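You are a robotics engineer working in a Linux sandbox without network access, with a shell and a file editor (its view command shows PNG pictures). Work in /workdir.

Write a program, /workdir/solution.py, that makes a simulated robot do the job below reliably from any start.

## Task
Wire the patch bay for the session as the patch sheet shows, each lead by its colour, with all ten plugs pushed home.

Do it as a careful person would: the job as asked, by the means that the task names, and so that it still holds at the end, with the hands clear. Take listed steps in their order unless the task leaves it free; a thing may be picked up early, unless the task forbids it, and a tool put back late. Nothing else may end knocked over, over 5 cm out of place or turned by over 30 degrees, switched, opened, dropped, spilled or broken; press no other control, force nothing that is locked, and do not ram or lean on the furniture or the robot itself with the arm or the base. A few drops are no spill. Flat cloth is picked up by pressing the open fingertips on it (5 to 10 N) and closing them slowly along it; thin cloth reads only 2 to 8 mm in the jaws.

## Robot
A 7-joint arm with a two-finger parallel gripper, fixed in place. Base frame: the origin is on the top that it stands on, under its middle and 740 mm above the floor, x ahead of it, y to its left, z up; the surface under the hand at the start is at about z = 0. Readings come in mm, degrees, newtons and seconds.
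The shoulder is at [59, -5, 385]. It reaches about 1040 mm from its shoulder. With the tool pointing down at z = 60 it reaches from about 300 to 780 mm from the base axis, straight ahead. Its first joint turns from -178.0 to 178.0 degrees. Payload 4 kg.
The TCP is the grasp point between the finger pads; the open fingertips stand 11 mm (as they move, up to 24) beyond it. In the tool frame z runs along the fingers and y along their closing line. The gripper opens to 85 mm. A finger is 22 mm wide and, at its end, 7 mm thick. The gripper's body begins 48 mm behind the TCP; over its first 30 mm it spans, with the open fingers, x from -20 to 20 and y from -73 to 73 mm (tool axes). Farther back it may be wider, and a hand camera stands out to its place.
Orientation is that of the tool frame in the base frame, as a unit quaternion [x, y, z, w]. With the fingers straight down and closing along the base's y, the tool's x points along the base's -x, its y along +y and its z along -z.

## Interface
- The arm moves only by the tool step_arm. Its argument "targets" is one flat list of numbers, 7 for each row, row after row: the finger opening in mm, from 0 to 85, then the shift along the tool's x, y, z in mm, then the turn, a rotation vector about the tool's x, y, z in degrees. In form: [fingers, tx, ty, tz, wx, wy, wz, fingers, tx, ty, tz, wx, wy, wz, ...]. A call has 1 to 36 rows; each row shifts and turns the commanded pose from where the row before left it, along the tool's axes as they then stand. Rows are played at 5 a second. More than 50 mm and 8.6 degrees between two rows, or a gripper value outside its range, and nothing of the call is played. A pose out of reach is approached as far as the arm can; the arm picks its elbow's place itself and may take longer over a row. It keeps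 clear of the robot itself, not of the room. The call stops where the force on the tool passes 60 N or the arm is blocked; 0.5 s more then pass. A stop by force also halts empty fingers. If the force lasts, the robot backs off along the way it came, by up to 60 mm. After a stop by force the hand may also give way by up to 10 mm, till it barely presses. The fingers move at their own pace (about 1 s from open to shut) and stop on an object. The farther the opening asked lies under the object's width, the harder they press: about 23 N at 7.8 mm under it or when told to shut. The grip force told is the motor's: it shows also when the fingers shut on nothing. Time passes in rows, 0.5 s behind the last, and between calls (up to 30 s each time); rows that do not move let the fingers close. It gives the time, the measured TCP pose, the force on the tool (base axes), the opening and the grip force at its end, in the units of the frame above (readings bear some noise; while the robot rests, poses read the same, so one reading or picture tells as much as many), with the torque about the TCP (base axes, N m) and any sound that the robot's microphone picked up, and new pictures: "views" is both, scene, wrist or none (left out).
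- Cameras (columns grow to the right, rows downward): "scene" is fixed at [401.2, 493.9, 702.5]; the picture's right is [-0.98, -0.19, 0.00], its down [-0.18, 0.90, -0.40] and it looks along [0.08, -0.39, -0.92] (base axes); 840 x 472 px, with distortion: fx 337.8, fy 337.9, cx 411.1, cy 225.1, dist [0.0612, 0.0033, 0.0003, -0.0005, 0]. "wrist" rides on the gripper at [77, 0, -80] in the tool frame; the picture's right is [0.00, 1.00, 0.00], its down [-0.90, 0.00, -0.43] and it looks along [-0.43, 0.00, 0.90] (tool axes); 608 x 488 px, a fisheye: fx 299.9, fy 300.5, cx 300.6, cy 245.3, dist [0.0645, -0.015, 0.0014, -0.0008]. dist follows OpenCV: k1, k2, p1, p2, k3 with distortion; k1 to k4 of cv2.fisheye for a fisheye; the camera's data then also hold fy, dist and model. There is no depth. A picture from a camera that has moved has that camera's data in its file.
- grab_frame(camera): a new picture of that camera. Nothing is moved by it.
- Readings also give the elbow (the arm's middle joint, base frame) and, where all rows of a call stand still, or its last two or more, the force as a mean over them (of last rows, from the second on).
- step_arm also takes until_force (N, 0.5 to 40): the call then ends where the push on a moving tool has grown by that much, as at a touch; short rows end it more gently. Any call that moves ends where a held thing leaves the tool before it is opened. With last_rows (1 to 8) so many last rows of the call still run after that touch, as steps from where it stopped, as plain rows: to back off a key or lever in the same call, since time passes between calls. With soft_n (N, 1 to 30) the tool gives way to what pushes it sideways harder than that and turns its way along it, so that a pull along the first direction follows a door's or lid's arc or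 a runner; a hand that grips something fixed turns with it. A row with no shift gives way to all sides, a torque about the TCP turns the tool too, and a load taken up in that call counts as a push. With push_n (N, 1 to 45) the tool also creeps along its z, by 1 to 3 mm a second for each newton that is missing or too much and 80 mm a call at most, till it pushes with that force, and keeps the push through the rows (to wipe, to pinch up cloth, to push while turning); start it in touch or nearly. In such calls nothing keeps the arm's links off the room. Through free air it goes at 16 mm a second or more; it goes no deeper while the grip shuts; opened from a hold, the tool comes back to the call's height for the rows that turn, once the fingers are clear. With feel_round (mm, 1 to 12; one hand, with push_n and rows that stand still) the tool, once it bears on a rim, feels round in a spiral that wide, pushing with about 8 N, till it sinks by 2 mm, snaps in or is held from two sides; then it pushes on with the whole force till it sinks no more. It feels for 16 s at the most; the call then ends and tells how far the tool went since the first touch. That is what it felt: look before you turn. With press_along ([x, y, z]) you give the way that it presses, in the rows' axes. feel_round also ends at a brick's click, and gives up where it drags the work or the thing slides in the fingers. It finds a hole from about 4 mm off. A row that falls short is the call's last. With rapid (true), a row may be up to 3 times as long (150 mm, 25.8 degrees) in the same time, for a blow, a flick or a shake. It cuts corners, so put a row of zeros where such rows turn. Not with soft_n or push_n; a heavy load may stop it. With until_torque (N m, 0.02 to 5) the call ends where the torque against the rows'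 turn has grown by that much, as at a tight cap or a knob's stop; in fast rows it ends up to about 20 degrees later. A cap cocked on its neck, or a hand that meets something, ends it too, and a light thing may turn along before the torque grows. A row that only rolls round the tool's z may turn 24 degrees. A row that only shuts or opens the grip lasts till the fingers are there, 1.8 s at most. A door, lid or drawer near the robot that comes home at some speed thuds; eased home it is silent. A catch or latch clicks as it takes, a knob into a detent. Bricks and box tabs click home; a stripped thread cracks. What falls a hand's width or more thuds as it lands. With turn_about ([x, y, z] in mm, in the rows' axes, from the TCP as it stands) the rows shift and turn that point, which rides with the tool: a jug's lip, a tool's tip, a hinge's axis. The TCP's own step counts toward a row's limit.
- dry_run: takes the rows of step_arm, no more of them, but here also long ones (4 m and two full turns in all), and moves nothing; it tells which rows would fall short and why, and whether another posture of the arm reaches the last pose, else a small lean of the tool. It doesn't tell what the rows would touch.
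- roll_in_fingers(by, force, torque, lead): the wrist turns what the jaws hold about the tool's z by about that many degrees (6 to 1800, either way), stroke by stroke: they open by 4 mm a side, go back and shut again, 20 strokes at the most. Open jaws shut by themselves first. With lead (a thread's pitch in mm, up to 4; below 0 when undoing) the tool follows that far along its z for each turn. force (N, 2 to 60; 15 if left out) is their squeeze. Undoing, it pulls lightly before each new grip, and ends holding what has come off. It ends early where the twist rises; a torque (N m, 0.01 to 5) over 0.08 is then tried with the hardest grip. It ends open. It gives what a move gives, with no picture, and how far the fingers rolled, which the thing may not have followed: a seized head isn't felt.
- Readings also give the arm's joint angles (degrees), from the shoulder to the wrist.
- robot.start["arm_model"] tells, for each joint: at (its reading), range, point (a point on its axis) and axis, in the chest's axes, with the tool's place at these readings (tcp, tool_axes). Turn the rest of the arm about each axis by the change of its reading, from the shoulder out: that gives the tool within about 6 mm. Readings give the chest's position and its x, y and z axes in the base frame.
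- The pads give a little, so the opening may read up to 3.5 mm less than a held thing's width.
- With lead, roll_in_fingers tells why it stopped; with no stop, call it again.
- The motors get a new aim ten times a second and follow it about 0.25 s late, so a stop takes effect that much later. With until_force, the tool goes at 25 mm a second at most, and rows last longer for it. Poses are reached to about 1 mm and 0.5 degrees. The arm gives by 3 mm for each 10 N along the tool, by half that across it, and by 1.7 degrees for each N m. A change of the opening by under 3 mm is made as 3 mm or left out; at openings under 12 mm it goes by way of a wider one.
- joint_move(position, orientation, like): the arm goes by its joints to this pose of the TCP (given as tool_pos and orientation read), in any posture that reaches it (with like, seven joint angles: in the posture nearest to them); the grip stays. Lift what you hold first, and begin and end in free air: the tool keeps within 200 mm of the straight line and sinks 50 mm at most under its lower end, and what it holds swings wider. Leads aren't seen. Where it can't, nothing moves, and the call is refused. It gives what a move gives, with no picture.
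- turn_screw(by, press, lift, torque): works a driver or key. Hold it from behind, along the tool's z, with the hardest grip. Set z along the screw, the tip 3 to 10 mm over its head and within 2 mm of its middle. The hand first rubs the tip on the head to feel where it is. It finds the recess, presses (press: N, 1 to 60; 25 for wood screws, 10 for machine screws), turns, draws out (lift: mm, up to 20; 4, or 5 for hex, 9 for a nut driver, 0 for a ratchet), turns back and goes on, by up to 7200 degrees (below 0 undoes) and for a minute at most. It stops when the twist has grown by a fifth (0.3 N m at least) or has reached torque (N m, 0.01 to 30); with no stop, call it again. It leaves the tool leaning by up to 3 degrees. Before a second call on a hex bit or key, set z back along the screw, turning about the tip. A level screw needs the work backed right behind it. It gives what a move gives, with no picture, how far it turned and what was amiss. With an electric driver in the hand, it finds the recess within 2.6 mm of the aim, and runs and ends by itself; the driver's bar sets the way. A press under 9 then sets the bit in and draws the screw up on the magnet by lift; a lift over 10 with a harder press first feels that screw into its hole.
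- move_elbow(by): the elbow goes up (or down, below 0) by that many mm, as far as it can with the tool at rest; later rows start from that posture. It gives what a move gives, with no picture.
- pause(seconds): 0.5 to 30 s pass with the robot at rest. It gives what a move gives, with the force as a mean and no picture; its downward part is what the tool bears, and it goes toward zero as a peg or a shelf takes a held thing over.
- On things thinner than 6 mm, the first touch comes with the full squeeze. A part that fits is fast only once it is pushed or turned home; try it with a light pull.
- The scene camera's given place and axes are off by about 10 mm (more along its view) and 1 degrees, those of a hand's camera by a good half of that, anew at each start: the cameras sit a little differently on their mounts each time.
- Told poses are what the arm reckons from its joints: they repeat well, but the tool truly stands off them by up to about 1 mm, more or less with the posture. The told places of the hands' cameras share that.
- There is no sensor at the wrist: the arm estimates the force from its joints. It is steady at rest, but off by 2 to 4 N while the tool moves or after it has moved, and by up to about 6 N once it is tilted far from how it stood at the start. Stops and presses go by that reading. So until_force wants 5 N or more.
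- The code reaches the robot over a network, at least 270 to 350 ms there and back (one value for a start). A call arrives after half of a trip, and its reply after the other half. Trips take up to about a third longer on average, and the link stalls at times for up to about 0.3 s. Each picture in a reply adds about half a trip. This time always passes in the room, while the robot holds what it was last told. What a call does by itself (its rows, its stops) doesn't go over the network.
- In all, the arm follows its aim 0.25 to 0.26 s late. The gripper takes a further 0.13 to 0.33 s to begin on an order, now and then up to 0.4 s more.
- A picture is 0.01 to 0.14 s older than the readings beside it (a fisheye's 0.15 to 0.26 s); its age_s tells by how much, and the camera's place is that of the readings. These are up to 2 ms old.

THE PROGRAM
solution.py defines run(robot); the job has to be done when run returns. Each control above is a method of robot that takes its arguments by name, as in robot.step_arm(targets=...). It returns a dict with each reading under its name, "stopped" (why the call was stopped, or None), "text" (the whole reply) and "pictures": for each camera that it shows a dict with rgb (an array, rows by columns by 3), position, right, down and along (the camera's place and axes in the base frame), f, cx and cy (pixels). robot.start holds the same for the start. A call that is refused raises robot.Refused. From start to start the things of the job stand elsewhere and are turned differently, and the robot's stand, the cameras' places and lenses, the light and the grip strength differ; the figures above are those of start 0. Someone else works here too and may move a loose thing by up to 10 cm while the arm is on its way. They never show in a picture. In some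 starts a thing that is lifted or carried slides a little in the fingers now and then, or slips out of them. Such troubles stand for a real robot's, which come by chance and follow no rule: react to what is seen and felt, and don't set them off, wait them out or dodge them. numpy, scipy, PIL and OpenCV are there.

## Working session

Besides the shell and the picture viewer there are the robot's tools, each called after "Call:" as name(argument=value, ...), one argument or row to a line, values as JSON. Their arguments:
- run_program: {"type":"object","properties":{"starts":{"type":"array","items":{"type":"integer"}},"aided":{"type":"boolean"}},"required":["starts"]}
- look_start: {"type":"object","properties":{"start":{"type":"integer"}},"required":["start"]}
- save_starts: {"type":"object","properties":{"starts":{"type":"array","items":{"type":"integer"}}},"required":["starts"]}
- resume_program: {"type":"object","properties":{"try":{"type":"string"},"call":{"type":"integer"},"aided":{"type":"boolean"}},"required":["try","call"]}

Start 0 reads:
clock: 0.0
tool_pos: [439.7, 155.0, 339.2]
orientation: [0.0, 1.0, 0.0, 0.0]
wrist_force: [0.0, 0.0, 0.0]
wrist_torque: [0.0, 0.0, 0.0]
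width: 85.1
finger_force: 0.0
joint angles: [-9.9, 23.8, -45.1, 97.1, 18.1, 66.6, 140.0]
elbow: [222.2, -36.1, 772.1]
chest position: [-0.1, -0.1, 384.8]
chest axes: [[1.0, 0.0, 0.0], [0.0, 1.0, 0.0], [0.0, 0.0, 1.0]]
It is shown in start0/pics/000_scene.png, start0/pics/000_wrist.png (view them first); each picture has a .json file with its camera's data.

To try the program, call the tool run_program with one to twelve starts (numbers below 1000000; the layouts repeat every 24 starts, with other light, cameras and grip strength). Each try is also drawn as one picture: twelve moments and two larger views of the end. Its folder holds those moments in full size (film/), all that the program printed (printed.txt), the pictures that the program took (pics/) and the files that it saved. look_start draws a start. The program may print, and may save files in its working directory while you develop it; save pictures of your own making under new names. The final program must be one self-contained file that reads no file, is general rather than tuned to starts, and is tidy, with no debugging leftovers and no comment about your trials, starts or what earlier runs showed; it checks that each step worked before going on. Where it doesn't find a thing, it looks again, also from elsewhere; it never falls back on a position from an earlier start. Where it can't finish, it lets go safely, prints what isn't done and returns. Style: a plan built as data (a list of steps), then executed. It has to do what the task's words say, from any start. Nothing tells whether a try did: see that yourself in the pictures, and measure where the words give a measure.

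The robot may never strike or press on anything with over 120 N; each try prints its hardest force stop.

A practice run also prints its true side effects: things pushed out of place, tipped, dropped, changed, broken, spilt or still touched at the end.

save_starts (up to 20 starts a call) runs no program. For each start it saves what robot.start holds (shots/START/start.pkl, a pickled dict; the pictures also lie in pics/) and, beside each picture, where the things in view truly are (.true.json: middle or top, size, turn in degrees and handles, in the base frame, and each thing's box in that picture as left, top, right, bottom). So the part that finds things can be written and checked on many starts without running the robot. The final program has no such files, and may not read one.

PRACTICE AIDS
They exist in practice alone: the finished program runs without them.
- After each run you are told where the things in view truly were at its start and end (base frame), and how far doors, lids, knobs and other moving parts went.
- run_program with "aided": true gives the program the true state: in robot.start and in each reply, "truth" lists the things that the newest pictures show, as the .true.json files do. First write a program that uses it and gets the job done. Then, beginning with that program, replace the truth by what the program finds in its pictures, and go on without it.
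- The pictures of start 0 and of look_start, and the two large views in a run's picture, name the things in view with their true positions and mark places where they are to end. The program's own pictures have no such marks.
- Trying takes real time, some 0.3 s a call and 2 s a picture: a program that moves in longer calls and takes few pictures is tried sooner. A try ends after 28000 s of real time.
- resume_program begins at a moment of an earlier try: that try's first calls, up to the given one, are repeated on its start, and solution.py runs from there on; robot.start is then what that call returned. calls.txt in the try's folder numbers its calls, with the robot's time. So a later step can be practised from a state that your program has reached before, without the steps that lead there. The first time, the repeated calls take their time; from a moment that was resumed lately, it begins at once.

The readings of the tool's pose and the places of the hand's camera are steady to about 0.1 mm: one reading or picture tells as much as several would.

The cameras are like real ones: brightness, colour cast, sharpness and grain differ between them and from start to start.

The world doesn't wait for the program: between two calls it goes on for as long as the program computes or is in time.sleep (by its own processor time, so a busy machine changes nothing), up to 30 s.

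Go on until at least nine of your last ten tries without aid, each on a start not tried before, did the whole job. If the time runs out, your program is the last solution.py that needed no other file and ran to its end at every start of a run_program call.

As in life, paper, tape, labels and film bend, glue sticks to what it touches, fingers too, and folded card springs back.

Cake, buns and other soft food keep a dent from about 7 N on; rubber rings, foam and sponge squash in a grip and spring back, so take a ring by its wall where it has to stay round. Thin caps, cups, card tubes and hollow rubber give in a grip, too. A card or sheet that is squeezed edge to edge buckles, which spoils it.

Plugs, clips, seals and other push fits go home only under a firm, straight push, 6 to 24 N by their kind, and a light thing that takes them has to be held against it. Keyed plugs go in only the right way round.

```bash
cd /workdir; ls -laR . | head -50; cat start0/pics/*.json; nproc; free -g; python3 -V
```

```text
.:
total 16
drwxr-xr-x  4 agent agent 4096 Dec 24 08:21 .
drwxr-xr-x 22 root  root  4096 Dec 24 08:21 ..
drwxr-xr-x  2 agent agent 4096 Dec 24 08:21 pics
drwxr-xr-x  3 agent agent 4096 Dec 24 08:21 start0

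./pics:
total 8
drwxr-xr-x 2 agent agent 4096 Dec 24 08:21 .
drwxr-xr-x 4 agent agent 4096 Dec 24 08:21 ..

./start0:
total 12
drwxr-xr-x 3 agent agent 4096 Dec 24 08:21 .
drwxr-xr-x 4 agent agent 4096 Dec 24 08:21 ..
drwxr-xr-x 2 agent agent 4096 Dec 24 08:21 pics

./start0/pics:
total 976
drwxr-xr-x 2 agent agent   4096 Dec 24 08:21 .
drwxr-xr-x 3 agent agent   4096 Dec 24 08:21 ..
-rw-r--r-- 1 agent agent    274 Jan  1  1970 000_scene.json
-rw-r--r-- 1 agent agent 542769 Jan  1  1970 000_scene.png
-rw-r--r-- 1 agent agent    268 Jan  1  1970 000_wrist.json
-rw-r--r-- 1 agent agent 434539 Jan  1  1970 000_wrist.png
{"position": [401.2, 493.9, 702.5], "right": [-0.9809, -0.1945, 0.0], "down": [-0.1784, 0.8997, -0.3983], "along": [0.0775, -0.3907, -0.9173], "f": 337.8, "cx": 411.1, "cy": 225.1, "fy": 337.9, "dist": [0.0612, 0.0033, 0.0003, -0.0005, 0], "model": "radial", "age_s": 0.046}{"position": [362.8, 155.1, 420.2], "right": [-0.0013, 1.0, 0.0009], "down": [0.9024, 0.0007, 0.4308], "along": [0.4308, 0.0014, -0.9024], "f": 299.9, "cx": 300.6, "cy": 245.3, "fy": 300.5, "dist": [0.0645, -0.015, 0.0014, -0.0008], "model": "fisheye", "age_s": 0.204}2
               total        used        free      shared  buff/cache   available
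Mem:               3           0           3           0           0           3
Swap:              0           0           0
Python 3.13.15
```

View /workdir/start0/pics/000_scene.png

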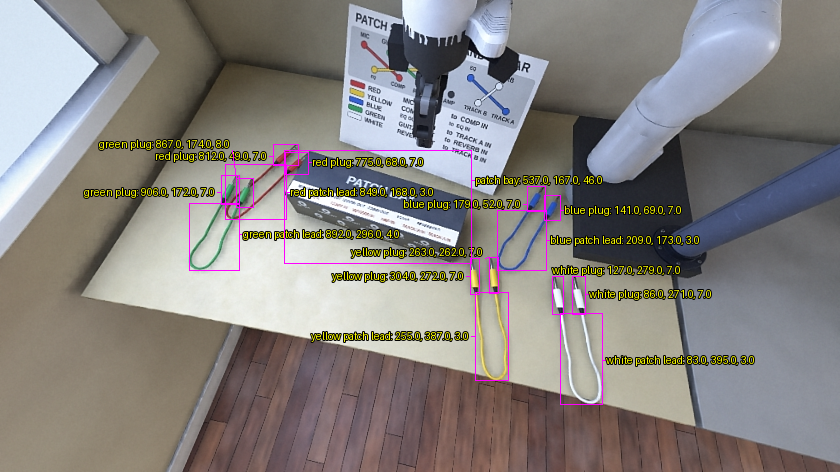

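View /workdir/start0/pics/000_wrist.png

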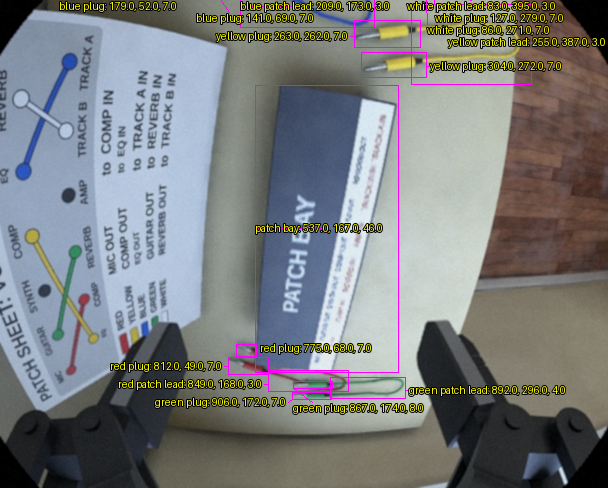

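Call:
save_starts(
  starts=[0,1,2,3,4,5,6,7,8,9,10,11],
)

```text
shots/0: start.pkl, pics/000_scene.true.json, pics/000_wrist.true.json
shots/1: start.pkl, pics/000_scene.true.json, pics/000_wrist.true.json
shots/2: start.pkl, pics/000_scene.true.json, pics/000_wrist.true.json
shots/3: start.pkl, pics/000_scene.true.json, pics/000_wrist.true.json
shots/4: start.pkl, pics/000_scene.true.json, pics/000_wrist.true.json
shots/5: start.pkl, pics/000_scene.true.json, pics/000_wrist.true.json
shots/6: start.pkl, pics/000_scene.true.json, pics/000_wrist.true.json
shots/7: start.pkl, pics/000_scene.true.json, pics/000_wrist.true.json
shots/8: start.pkl, pics/000_scene.true.json, pics/000_wrist.true.json
shots/9: start.pkl, pics/000_scene.true.json, pics/000_wrist.true.json
shots/10: start.pkl, pics/000_scene.true.json, pics/000_wrist.true.json
shots/11: start.pkl, pics/000_scene.true.json, pics/000_wrist.true.json
```

Call:
look_start(
  start=1,
)

```text
clock: 0.0
tool_pos: [467.9, 276.2, 387.5]
orientation: [-0.001, 1.0, 0.0, 0.0]
wrist_force: [0.0, 0.0, 0.0]
wrist_torque: [0.0, 0.0, 0.0]
width: 85.3
finger_force: 0.2
joint angles: [23.9, 27.3, -16.5, 75.5, 7.6, 78.3, 139.9]
elbow: [237.0, 71.9, 759.9]
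chest position: [0.0, -0.0, 384.7]
chest axes: [[1.0, 0.0004, 0.0], [-0.0004, 1.0, 0.0], [0.0, 0.0, 1.0]]
pictures: runs/002_start1/pics/000_scene.png, runs/002_start1/pics/000_wrist.png
```

Call:
save_starts(
  starts=[12,13,14,15,16,17,18,19,20,21,22,23],
)

```text
shots/12: start.pkl, pics/000_scene.true.json, pics/000_wrist.true.json
shots/13: start.pkl, pics/000_scene.true.json, pics/000_wrist.true.json
shots/14: start.pkl, pics/000_scene.true.json, pics/000_wrist.true.json
shots/15: start.pkl, pics/000_scene.true.json, pics/000_wrist.true.json
shots/16: start.pkl, pics/000_scene.true.json, pics/000_wrist.true.json
shots/17: start.pkl, pics/000_scene.true.json, pics/000_wrist.true.json
shots/18: start.pkl, pics/000_scene.true.json, pics/000_wrist.true.json
shots/19: start.pkl, pics/000_scene.true.json, pics/000_wrist.true.json
shots/20: start.pkl, pics/000_scene.true.json, pics/000_wrist.true.json
shots/21: start.pkl, pics/000_scene.true.json, pics/000_wrist.true.json
shots/22: start.pkl, pics/000_scene.true.json, pics/000_wrist.true.json
shots/23: start.pkl, pics/000_scene.true.json, pics/000_wrist.true.json
```

```bash
cd /workdir; cat shots/0/pics/000_scene.true.json; echo; ls shots/0/pics; python3 -c "
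import pickle
d=pickle.load(open('shots/0/start.pkl','rb'))
for k,v in d.items():
    if k!='pictures': print(k,v)
for k,v in d['pictures'].items(): print(k,{a:(b if a!='rgb' else b.shape) for a,b in v.items()})
"; pip list 2>/dev/null; fc-list | head
```

```text
{"time_s": 0.0, "things": [{"name": "red patch lead", "centre": [849.0, 168.0, 3.0], "corners": [[866.0, 241.0, 3.0], [792.0, 102.0, 7.0], [829.0, 83.0, 7.0], [892.0, 228.0, 3.0]], "top_z": 7.0, "box": [225, 164, 286, 219]}, {"name": "red plug", "centre": [812.0, 49.0, 7.0], "size": [14.0, 14.0, 80.0], "yaw": 153.0, "tilt": 90, "foot_top_z": [0.0, 14.0], "box": [273, 144, 298, 165]}, {"name": "red plug", "centre": [775.0, 68.0, 7.0], "size": [14.0, 14.0, 80.0], "yaw": 153.0, "tilt": 90, "foot_top_z": [0.0, 14.0], "box": [285, 152, 308, 174]}, {"name": "yellow patch lead", "centre": [255.0, 387.0, 3.0], "corners": [[250.0, 465.0, 3.0], [226.0, 456.0, 3.0], [254.0, 299.0, 7.0], [295.0, 309.0, 7.0]], "top_z": 7.0, "box": [475, 292, 508, 380]}, {"name": "yellow plug", "centre": [304.0, 272.0, 7.0], "size": [14.0, 14.0, 80.0], "yaw": -166.0, "tilt": 90, "foot_top_z": [0.0, 14.0], "box": [470, 258, 479, 294]}, {"name": "yellow plug", "centre": [263.0, 262.0, 7.0], "size": [14.0, 14.0, 80.0], "yaw": -166.0, "tilt": 90, "foot_top_z": [0.0, 14.0], "box": [489, 257, 498, 293]}, {"name": "blue patch lead", "centre": [209.0, 173.0, 3.0], "corners": [[218.0, 239.0, 3.0], [156.0, 103.0, 7.0], [194.0, 87.0, 7.0], [252.0, 231.0, 3.0]], "top_z": 7.0, "box": [497, 210, 546, 270]}, {"name": "blue plug", "centre": [179.0, 52.0, 7.0], "size": [14.0, 14.0, 80.0], "yaw": 156.0, "tilt": 90, "foot_top_z": [0.0, 14.0], "box": [527, 186, 545, 211]}, {"name": "blue plug", "centre": [141.0, 69.0, 7.0], "size": [14.0, 14.0, 80.0], "yaw": 156.0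, "tilt": 90, "foot_top_z": [0.0, 14.0], "box": [544, 195, 560, 220]}, {"name": "green patch lead", "centre": [892.0, 296.0, 4.0], "corners": [[880.0, 366.0, 3.0], [868.0, 212.0, 9.0], [908.0, 210.0, 7.0], [914.0, 360.0, 3.0]], "top_z": 9.0, "box": [189, 203, 239, 270]}, {"name": "green plug", "centre": [906.0, 172.0, 7.0], "size": [14.0, 14.0, 80.0], "yaw": 177.0, "tilt": 90, "foot_top_z": [0.0, 14.0], "box": [221, 175, 239, 204]}, {"name": "green plug", "centre": [867.0, 174.0, 8.0], "size": [14.0, 14.0, 80.0], "yaw": 178.0, "tilt": 89, "foot_top_z": [1.0, 16.0], "box": [236, 178, 253, 207]}, {"name": "white patch lead", "centre": [83.0, 395.0, 3.0], "corners": [[89.0, 463.0, 3.0], [55.0, 460.0, 3.0], [78.0, 308.0, 7.0], [120.0, 316.0, 7.0]], "top_z": 7.0, "box": [560, 313, 602, 404]}, {"name": "white plug", "centre": [127.0, 279.0, 7.0], "size": [14.0, 14.0, 80.0], "yaw": -169.0, "tilt": 90, "foot_top_z": [0.0, 14.0], "box": [552, 276, 563, 314]}, {"name": "white plug", "centre": [86.0, 271.0, 7.0], "size": [14.0, 14.0, 80.0], "yaw": -169.0, "tilt": 90, "foot_top_z": [0.0, 14.0], "box": [572, 276, 585, 314]}, {"name": "patch bay", "centre": [537.0, 167.0, 46.0], "size": [380.0, 120.0, 92.0], "yaw": 172.0, "tilt": 0, "foot_top_z": [0.0, 92.0], "box": [284, 150, 471, 263]}]}
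000_scene.json
000_scene.png
000_scene.true.json
000_wrist.json
000_wrist.png
000_wrist.true.json
stopped None
text clock: 0.0
tool_pos: [439.7, 155.0, 339.2]
orientation: [0.0, 1.0, 0.0, 0.0]
wrist_force: [0.0, 0.0, 0.0]
wrist_torque: [0.0, 0.0, 0.0]
width: 85.1
finger_force: 0.0
joint angles: [-9.9, 23.8, -45.1, 97.1, 18.1, 66.6, 140.0]
elbow: [222.2, -36.1, 772.1]
chest position: [-0.1, -0.1, 384.8]
chest axes: [[1.0, 0.0, 0.0], [0.0, 1.0, 0.0], [0.0, 0.0, 1.0]]
clock 0.0
tool_pos [439.7, 155.0, 339.2]
orientation [0.0, 1.0, 0.0, 0.0]
wrist_force [0.0, 0.0, 0.0]
wrist_torque [0.0, 0.0, 0.0]
width 85.1
finger_force 0.0
joint angles [-9.9, 23.8, -45.1, 97.1, 18.1, 66.6, 140.0]
elbow [222.2, -36.1, 772.1]
chest position [-0.1, -0.1, 384.8]
chest axes [[1.0, 0.0, 0.0], [0.0, 1.0, 0.0], [0.0, 0.0, 1.0]]
arm_model {'at': [-9.95, 23.82, -45.05, 97.1, 18.13, 66.63, 140.03], 'range': [[-175.0, 175.0], [-126.0, 126.0], [-175.0, 175.0], [2.0, 145.0], [-175.0, 175.0], [-117.0, 117.0], [-175.0, 175.0]], 'point': [[60.0, 0.0, -128.3], [59.1, -5.3, 0.0], [141.7, -26.3, 192.5], [222.1, -35.8, 386.8], [365.5, 92.3, 306.0], [439.9, 154.9, 264.0], [439.8, 155.1, 96.6]], 'axis': [[0.0, 0.0, 1.0], [0.1727, 0.985, 0.0], [-0.3978, 0.0698, -0.9148], [-0.5157, 0.8077, 0.2859], [-0.7038, -0.5896, 0.3963], [-0.6421, 0.7666, 0.0002], [-0.0001, -0.0004, 1.0]], 'slides': [False, False, False, False, False, False, False], 'tcp': [439.8, 155.1, -45.5], 'tool_axes': [[-1.0, 0.0003, -0.0001], [0.0003, 1.0, 0.0004], [0.0001, 0.0004, -1.0]]}
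scene {'position': array([401.2, 493.9, 702.5]), 'right': array([-0.9809, -0.1945,  0.    ]), 'down': array([-0.1784,  0.8997, -0.3983]), 'along': array([ 0.0775, -0.3907, -0.9173]), 'f': 337.8, 'cx': 411.1, 'cy': 225.1, 'fy': 337.9, 'dist': array([ 0.0612,  0.0033,  0.0003, -0.0005,  0.    ]), 'model': 'radial', 'age_s': 0.046, 'rgb': (472, 840, 3)}
wrist {'position': array([362.8, 155.1, 420.2]), 'right': array([-1.3e-03,  1.0e+00,  9.0e-04]), 'down': array([9.024e-01, 7.000e-04, 4.308e-01]), 'along': array([ 0.4308,  0.0014, -0.9024]), 'f': 299.9, 'cx': 300.6, 'cy': 245.3, 'fy': 300.5, 'dist': array([ 0.0645, -0.015 ,  0.0014, -0.0008]), 'model': 'fisheye', 'age_s': 0.204, 'rgb': (488, 608, 3)}bash: fc-list: command not found
```

```bash
cd /workdir; mkdir -p v; cat > ld.py <<'E'
import pickle,json,numpy as np,cv2
def st(i): return pickle.load(open(f'/workdir/shots/{i}/start.pkl','rb'))
def tr(i): return json.load(open(f'/workdir/shots/{i}/pics/000_scene.true.json'))['things']
def sv(n,im): cv2.imwrite('/workdir/v/'+n+'.png',im[...,::-1] if im.ndim==3 else im)
def grid(ims,c):
    h=max(i.shape[0] for i in ims);w=max(i.shape[1] for i in ims)
    r=(len(ims)+c-1)//c
    o=np.zeros((r*h,c*w,3),np.uint8)
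    for k,i in enumerate(ims):
        if i.ndim==2:i=np.dstack([i]*3)
        o[k//c*h:k//c*h+i.shape[0],k%c*w:k%c*w+i.shape[1]]=i
    return o
E
python3 -c "
from ld import *
import scipy,PIL
print(cv2.__version__,scipy.__version__,PIL.__version__,np.__version__)
for k in range(4):
  sv(f's{k}',grid([st(i)['pictures']['scene']['rgb'] for i in range(k*6,k*6+6)],2))
for i in range(24):
  t=tr(i);s=st(i)
  print(i,s['tool_pos'],s['pictures']['scene']['position'],[(x['name'],x['centre'],x.get('yaw'),x.get('size')) for x in t if 'plug' not in x['name'] and 'lead' not in x['name']])
  print('    ',[(x['name'][0],int(x['centre'][0]),int(x['centre'][1]),int(x.get('yaw'))) for x in t if 'plug' in x['name']])
"; python3 -c "import torch"; python3 -c "import sklearn"; python3 -c "import matplotlib";  find / -name "*.ttf" -o -name "*.otf" 2>/dev/null | grep -v ^/proc | head; which gcc g++
```

```text
4.12.0 1.16.1 12.3.0 2.3.5
0 [439.7, 155.0, 339.2] [401.2 493.9 702.5] [('patch bay', [537.0, 167.0, 46.0], 172.0, [380.0, 120.0, 92.0])]
     [('r', 812, 49, 153), ('r', 775, 68, 153), ('y', 304, 272, -166), ('y', 263, 262, -166), ('b', 179, 52, 156), ('b', 141, 69, 156), ('g', 906, 172, 177), ('g', 867, 174, 178), ('w', 127, 279, -169), ('w', 86, 271, -169)]
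1 [467.9, 276.2, 387.5] [ 407.1 -493.2  703. ] []
     [('r', 668, -461, 153), ('r', 631, -442, 153), ('y', 365, -55, 135), ('y', 335, -26, 135), ('b', 262, -37, 136), ('b', 232, -8, 136), ('g', 700, -582, 138), ('g', 668, -554, 138), ('w', 204, 49, 137), ('w', 173, 78, 137)]
2 [546.8, 68.5, 338.9] [403.8 640.6 543.2] [('patch bay', [525.0, 155.0, 46.0], 171.0, [380.0, 120.0, 92.0]), ('patch sheet', [646.0, -76.0, 133.0], -174.0, [420.0, 193.0, 265.0])]
     [('r', 789, 117, -177), ('y', 288, 98, -179), ('y', 246, 97, -179), ('b', 221, 206, 166), ('b', 180, 216, 166), ('g', 907, 180, -171), ('g', 865, 173, -171), ('w', 134, 238, 179), ('w', 92, 239, 179)]
3 [478.0, -132.7, 379.0] [399.8 638.2 545. ] [('patch sheet', [552.0, -111.0, 133.0], -177.0, [420.0, 193.0, 265.0])]
     [('r', 806, 155, -180), ('r', 764, 155, -180), ('y', 294, 145, -179), ('y', 252, 144, -179), ('b', 175, 69, -177), ('b', 133, 67, -177), ('g', 911, 93, -180), ('g', 869, 93, -180), ('w', 112, 257, -179), ('w', 72, 254, -177)]
4 [413.7, 145.0, 373.7] [226.8 644.  702.4] []
     [('r', 753, -308, 135), ('r', 725, -276, 132), ('y', 464, -1, 131), ('y', 437, 30, 132), ('b', 314, -73, 106), ('b', 302, -33, 106), ('g', 853, -416, 163), ('g', 813, -404, 164), ('w', 184, 24, 122), ('w', 162, 60, 122)]
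5 [478.2, 258.5, 372.8] [406.7 640.4 544.9] []
     [('y', 426, -7, 128), ('y', 402, 26, 127), ('b', 300, -72, 130), ('b', 273, -39, 130), ('g', 767, -508, 169), ('g', 725, -504, 172), ('w', 223, 60, 154), ('w', 185, 78, 154)]
6 [433.4, -327.4, 388.0] [398.4 638.5 704.8] [('patch sheet', [313.0, -399.0, 133.0], 134.0, [420.0, 193.0, 265.0]), ('patch bay', [522.0, -235.0, 46.0], 148.0, [380.0, 120.0, 92.0])]
     [('r', 733, -400, 130), ('y', 337, -79, 130), ('y', 310, -47, 130), ('b', 276, -28, 128), ('b', 250, 5, 128), ('g', 735, -513, 169), ('g', 694, -505, 169), ('w', 259, 91, 118), ('w', 239, 128, 118)]
7 [398.5, -370.1, 296.3] [398.5 488.9 704.2] [('patch sheet', [417.0, -481.0, 133.0], 136.0, [420.0, 193.0, 265.0])]
     [('r', 722, -422, 135), ('r', 692, -392, 135), ('y', 259, -104, 125), ('y', 235, -70, 125), ('b', 315, -12, 128), ('b', 289, 22, 128), ('g', 737, -552, 141), ('g', 705, -525, 141), ('w', 255, 90, 122), ('w', 233, 125, 122)]
8 [507.5, 193.7, 354.2] [ 405.  -491.1  543.3] []
     [('r', 714, -430, 131), ('r', 687, -399, 131), ('y', 384, -38, 121), ('y', 363, -2, 121), ('b', 291, -129, 150), ('b', 255, -108, 150), ('g', 740, -582, 124), ('g', 717, -547, 124), ('w', 198, -35, 159), ('w', 158, -20, 159)]
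9 [354.7, 297.6, 370.8] [221.8 636.8 543.3] [('patch bay', [537.0, 156.0, 46.0], 180.0, [380.0, 120.0, 92.0])]
     [('r', 718, 284, -176), ('r', 676, 281, -176), ('y', 311, 220, -173), ('y', 269, 215, -173), ('b', 195, 86, -155), ('b', 157, 69, -155), ('g', 909, 55, 180), ('g', 867, 55, 180), ('w', 112, 274, -149), ('w', 77, 252, -149)]
10 [324.2, -436.2, 295.6] [214.7 639.6 704.9] [('patch sheet', [247.0, -366.0, 133.0], 138.0, [420.0, 193.0, 265.0]), ('patch bay', [434.0, -250.0, 46.0], 134.0, [380.0, 120.0, 92.0])]
     [('r', 636, -425, 144), ('y', 305, -74, -40), ('y', 285, -25, -80), ('b', 206, -44, 133), ('b', 171, -18, 133), ('g', 660, -579, 136), ('g', 630, -550, 136), ('w', 200, 129, 154), ('w', 162, 147, 154)]
11 [541.6, -44.1, 333.5] [221.2 636.8 707.2] [('patch bay', [512.0, -229.0, 46.0], 129.0, [380.0, 120.0, 92.0])]
     [('r', 770, -264, 170), ('r', 729, -257, 170), ('y', 387, -43, 134), ('y', 358, -13, 134), ('b', 202, -54, 113), ('b', 185, -16, 113), ('g', 783, -540, 133), ('g', 755, -510, 133), ('w', 286, 121, 153), ('w', 248, 140, 153)]
12 [448.8, 306.4, 304.1] [400.9 639.7 543.4] [('patch bay', [524.0, 182.0, 46.0], 173.0, [380.0, 120.0, 92.0])]
     [('r', 800, 197, 173), ('r', 758, 202, 173), ('y', 296, 132, 173), ('y', 254, 137, 173), ('b', 215, 251, 172), ('b', 174, 257, 172), ('g', 883, 168, 172), ('g', 841, 174, 172), ('w', 111, 281, -149), ('w', 74, 260, -149)]
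13 [349.0, -299.3, 382.8] [404.6 490.2 703.9] [('patch sheet', [312.0, -288.0, 133.0], 144.0, [420.0, 193.0, 265.0])]
     [('r', 640, -477, 151), ('r', 604, -456, 151), ('y', 383, -31, 142), ('y', 350, -5, 142), ('b', 355, 54, 138), ('b', 324, 82, 138), ('g', 760, -534, 129), ('g', 733, -501, 129), ('w', 195, 35, 134), ('w', 166, 65, 134)]
14 [283.7, -409.8, 380.9] [229.7 641.7 706.3] [('patch sheet', [327.0, -390.0, 133.0], 136.0, [420.0, 193.0, 265.0])]
     [('r', 657, -455, 125), ('r', 633, -421, 125), ('y', 480, -48, 106), ('y', 465, -1, 104), ('b', 325, -71, 109), ('b', 309, -32, 111), ('g', 810, -500, 139), ('g', 778, -473, 139), ('w', 288, 110, 144), ('w', 254, 135, 144)]
15 [434.6, -325.9, 384.0] [218.  488.9 704.4] [('patch bay', [467.0, -272.0, 46.0], 138.0, [380.0, 120.0, 92.0])]
     [('r', 636, -540, 146), ('r', 601, -516, 146), ('y', 330, -91, 141), ('y', 298, -64, 141), ('b', 268, -27, 132), ('b', 240, 4, 132), ('g', 786, -466, 135), ('g', 756, -436, 135), ('w', 226, 44, 143), ('w', 192, 70, 143)]
16 [524.7, 140.9, 365.2] [226.4 488.9 546.4] []
     [('r', 703, -416, 145), ('r', 669, -392, 145), ('y', 407, -4, 140), ('y', 374, 25, 139), ('b', 319, -67, 134), ('b', 290, -37, 134), ('g', 843, -432, 172), ('g', 801, -426, 172), ('w', 304, 126, 104), ('w', 294, 167, 104)]
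17 [434.8, 122.8, 317.3] [ 59.3 642.2 545.5] [('patch bay', [534.0, -213.0, 46.0], 128.0, [380.0, 120.0, 92.0])]
     [('r', 624, -453, 149), ('y', 420, -9, 146), ('y', 385, 15, 146), ('b', 247, -80, 108), ('b', 235, -40, 108), ('g', 838, -408, 133), ('g', 810, -377, 133), ('w', 210, 68, 141), ('w', 178, 95, 141)]
18 [473.0, 172.4, 341.3] [ 50.3 490.9 702.4] [('patch bay', [533.0, 130.0, 46.0], -168.0, [380.0, 120.0, 92.0])]
     [('r', 809, 272, 171), ('r', 767, 279, 170), ('y', 312, 244, 179), ('y', 269, 244, 179), ('b', 215, 224, 179), ('b', 173, 225, 179), ('g', 842, 85, -154), ('g', 804, 67, -154), ('w', 194, 51, 144), ('w', 159, 76, 144)]
19 [479.9, 32.6, 386.5] [398.4 638.1 705.2] []
     [('r', 694, -352, 127), ('r', 669, -318, 127), ('y', 473, -66, 130), ('y', 446, -34, 130), ('b', 296, -34, 134), ('b', 266, -4, 134), ('g', 689, -587, 128), ('g', 663, -554, 128), ('w', 218, 61, 133), ('w', 189, 91, 133)]
20 [534.8, -94.9, 281.0] [ 59.5 496.4 703.3] [('patch bay', [474.0, -282.0, 46.0], 132.0, [380.0, 120.0, 92.0])]
     [('r', 759, -366, 128), ('r', 733, -333, 128), ('y', 434, -55, 133), ('y', 406, -25, 133), ('b', 237, -172, 106), ('b', 226, -131, 106), ('g', 704, -511, 115), ('g', 686, -473, 115), ('w', 209, -75, 132), ('w', 181, -44, 132)]
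21 [532.9, -71.2, 330.5] [228.6 491.9 544.9] [('patch bay', [453.0, -320.0, 46.0], 136.0, [380.0, 120.0, 92.0])]
     [('r', 755, -364, 156), ('r', 716, -348, 156), ('y', 455, -115, 129), ('y', 428, -82, 129), ('b', 322, -115, 128), ('b', 296, -82, 128), ('g', 772, -528, 154), ('g', 734, -509, 154), ('w', 226, -44, 168), ('w', 184, -35, 168)]
22 [369.4, 274.0, 363.4] [398.8 641.5 704.4] [('patch bay', [520.0, 135.0, 46.0], 177.0, [380.0, 120.0, 92.0])]
     [('r', 831, 37, -168), ('r', 790, 28, -168), ('y', 331, 281, -158), ('y', 293, 272, -158), ('b', 220, 278, 174), ('b', 181, 275, 175), ('g', 924, 88, 159), ('g', 885, 104, 159), ('w', 101, 275, -145), ('w', 66, 251, -145)]
23 [533.9, -102.7, 366.1] [394.2 488.9 546. ] [('patch bay', [538.0, -221.0, 46.0], 137.0, [380.0, 120.0, 92.0])]
     [('r', 758, -388, 129), ('r', 731, -355, 129), ('y', 366, -57, 132), ('y', 338, -26, 132), ('b', 310, -1, 137), ('b', 280, 28, 137), ('g', 816, -502, 148), ('g', 781, -480, 148), ('w', 193, -63, 119), ('w', 173, -26, 119)]
  File "<string>", line 1, in <module>
    import torch
ModuleNotFoundError: No module named 'torch'
Traceback (most recent call last):
  File "<string>", line 1, in <module>
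    import sklearn
ModuleNotFoundError: No module named 'sklearn'
Traceback (most recent call last):
  File "<string>", line 1, in <module>
    import matplotlib
ModuleNotFoundError: No module named 'matplotlib'
which: no gcc in (/usr/local/sbin:/usr/local/bin:/usr/sbin:/usr/bin:/sbin:/bin)
which: no g++ in (/usr/local/sbin:/usr/local/bin:/usr/sbin:/usr/bin:/sbin:/bin)
```

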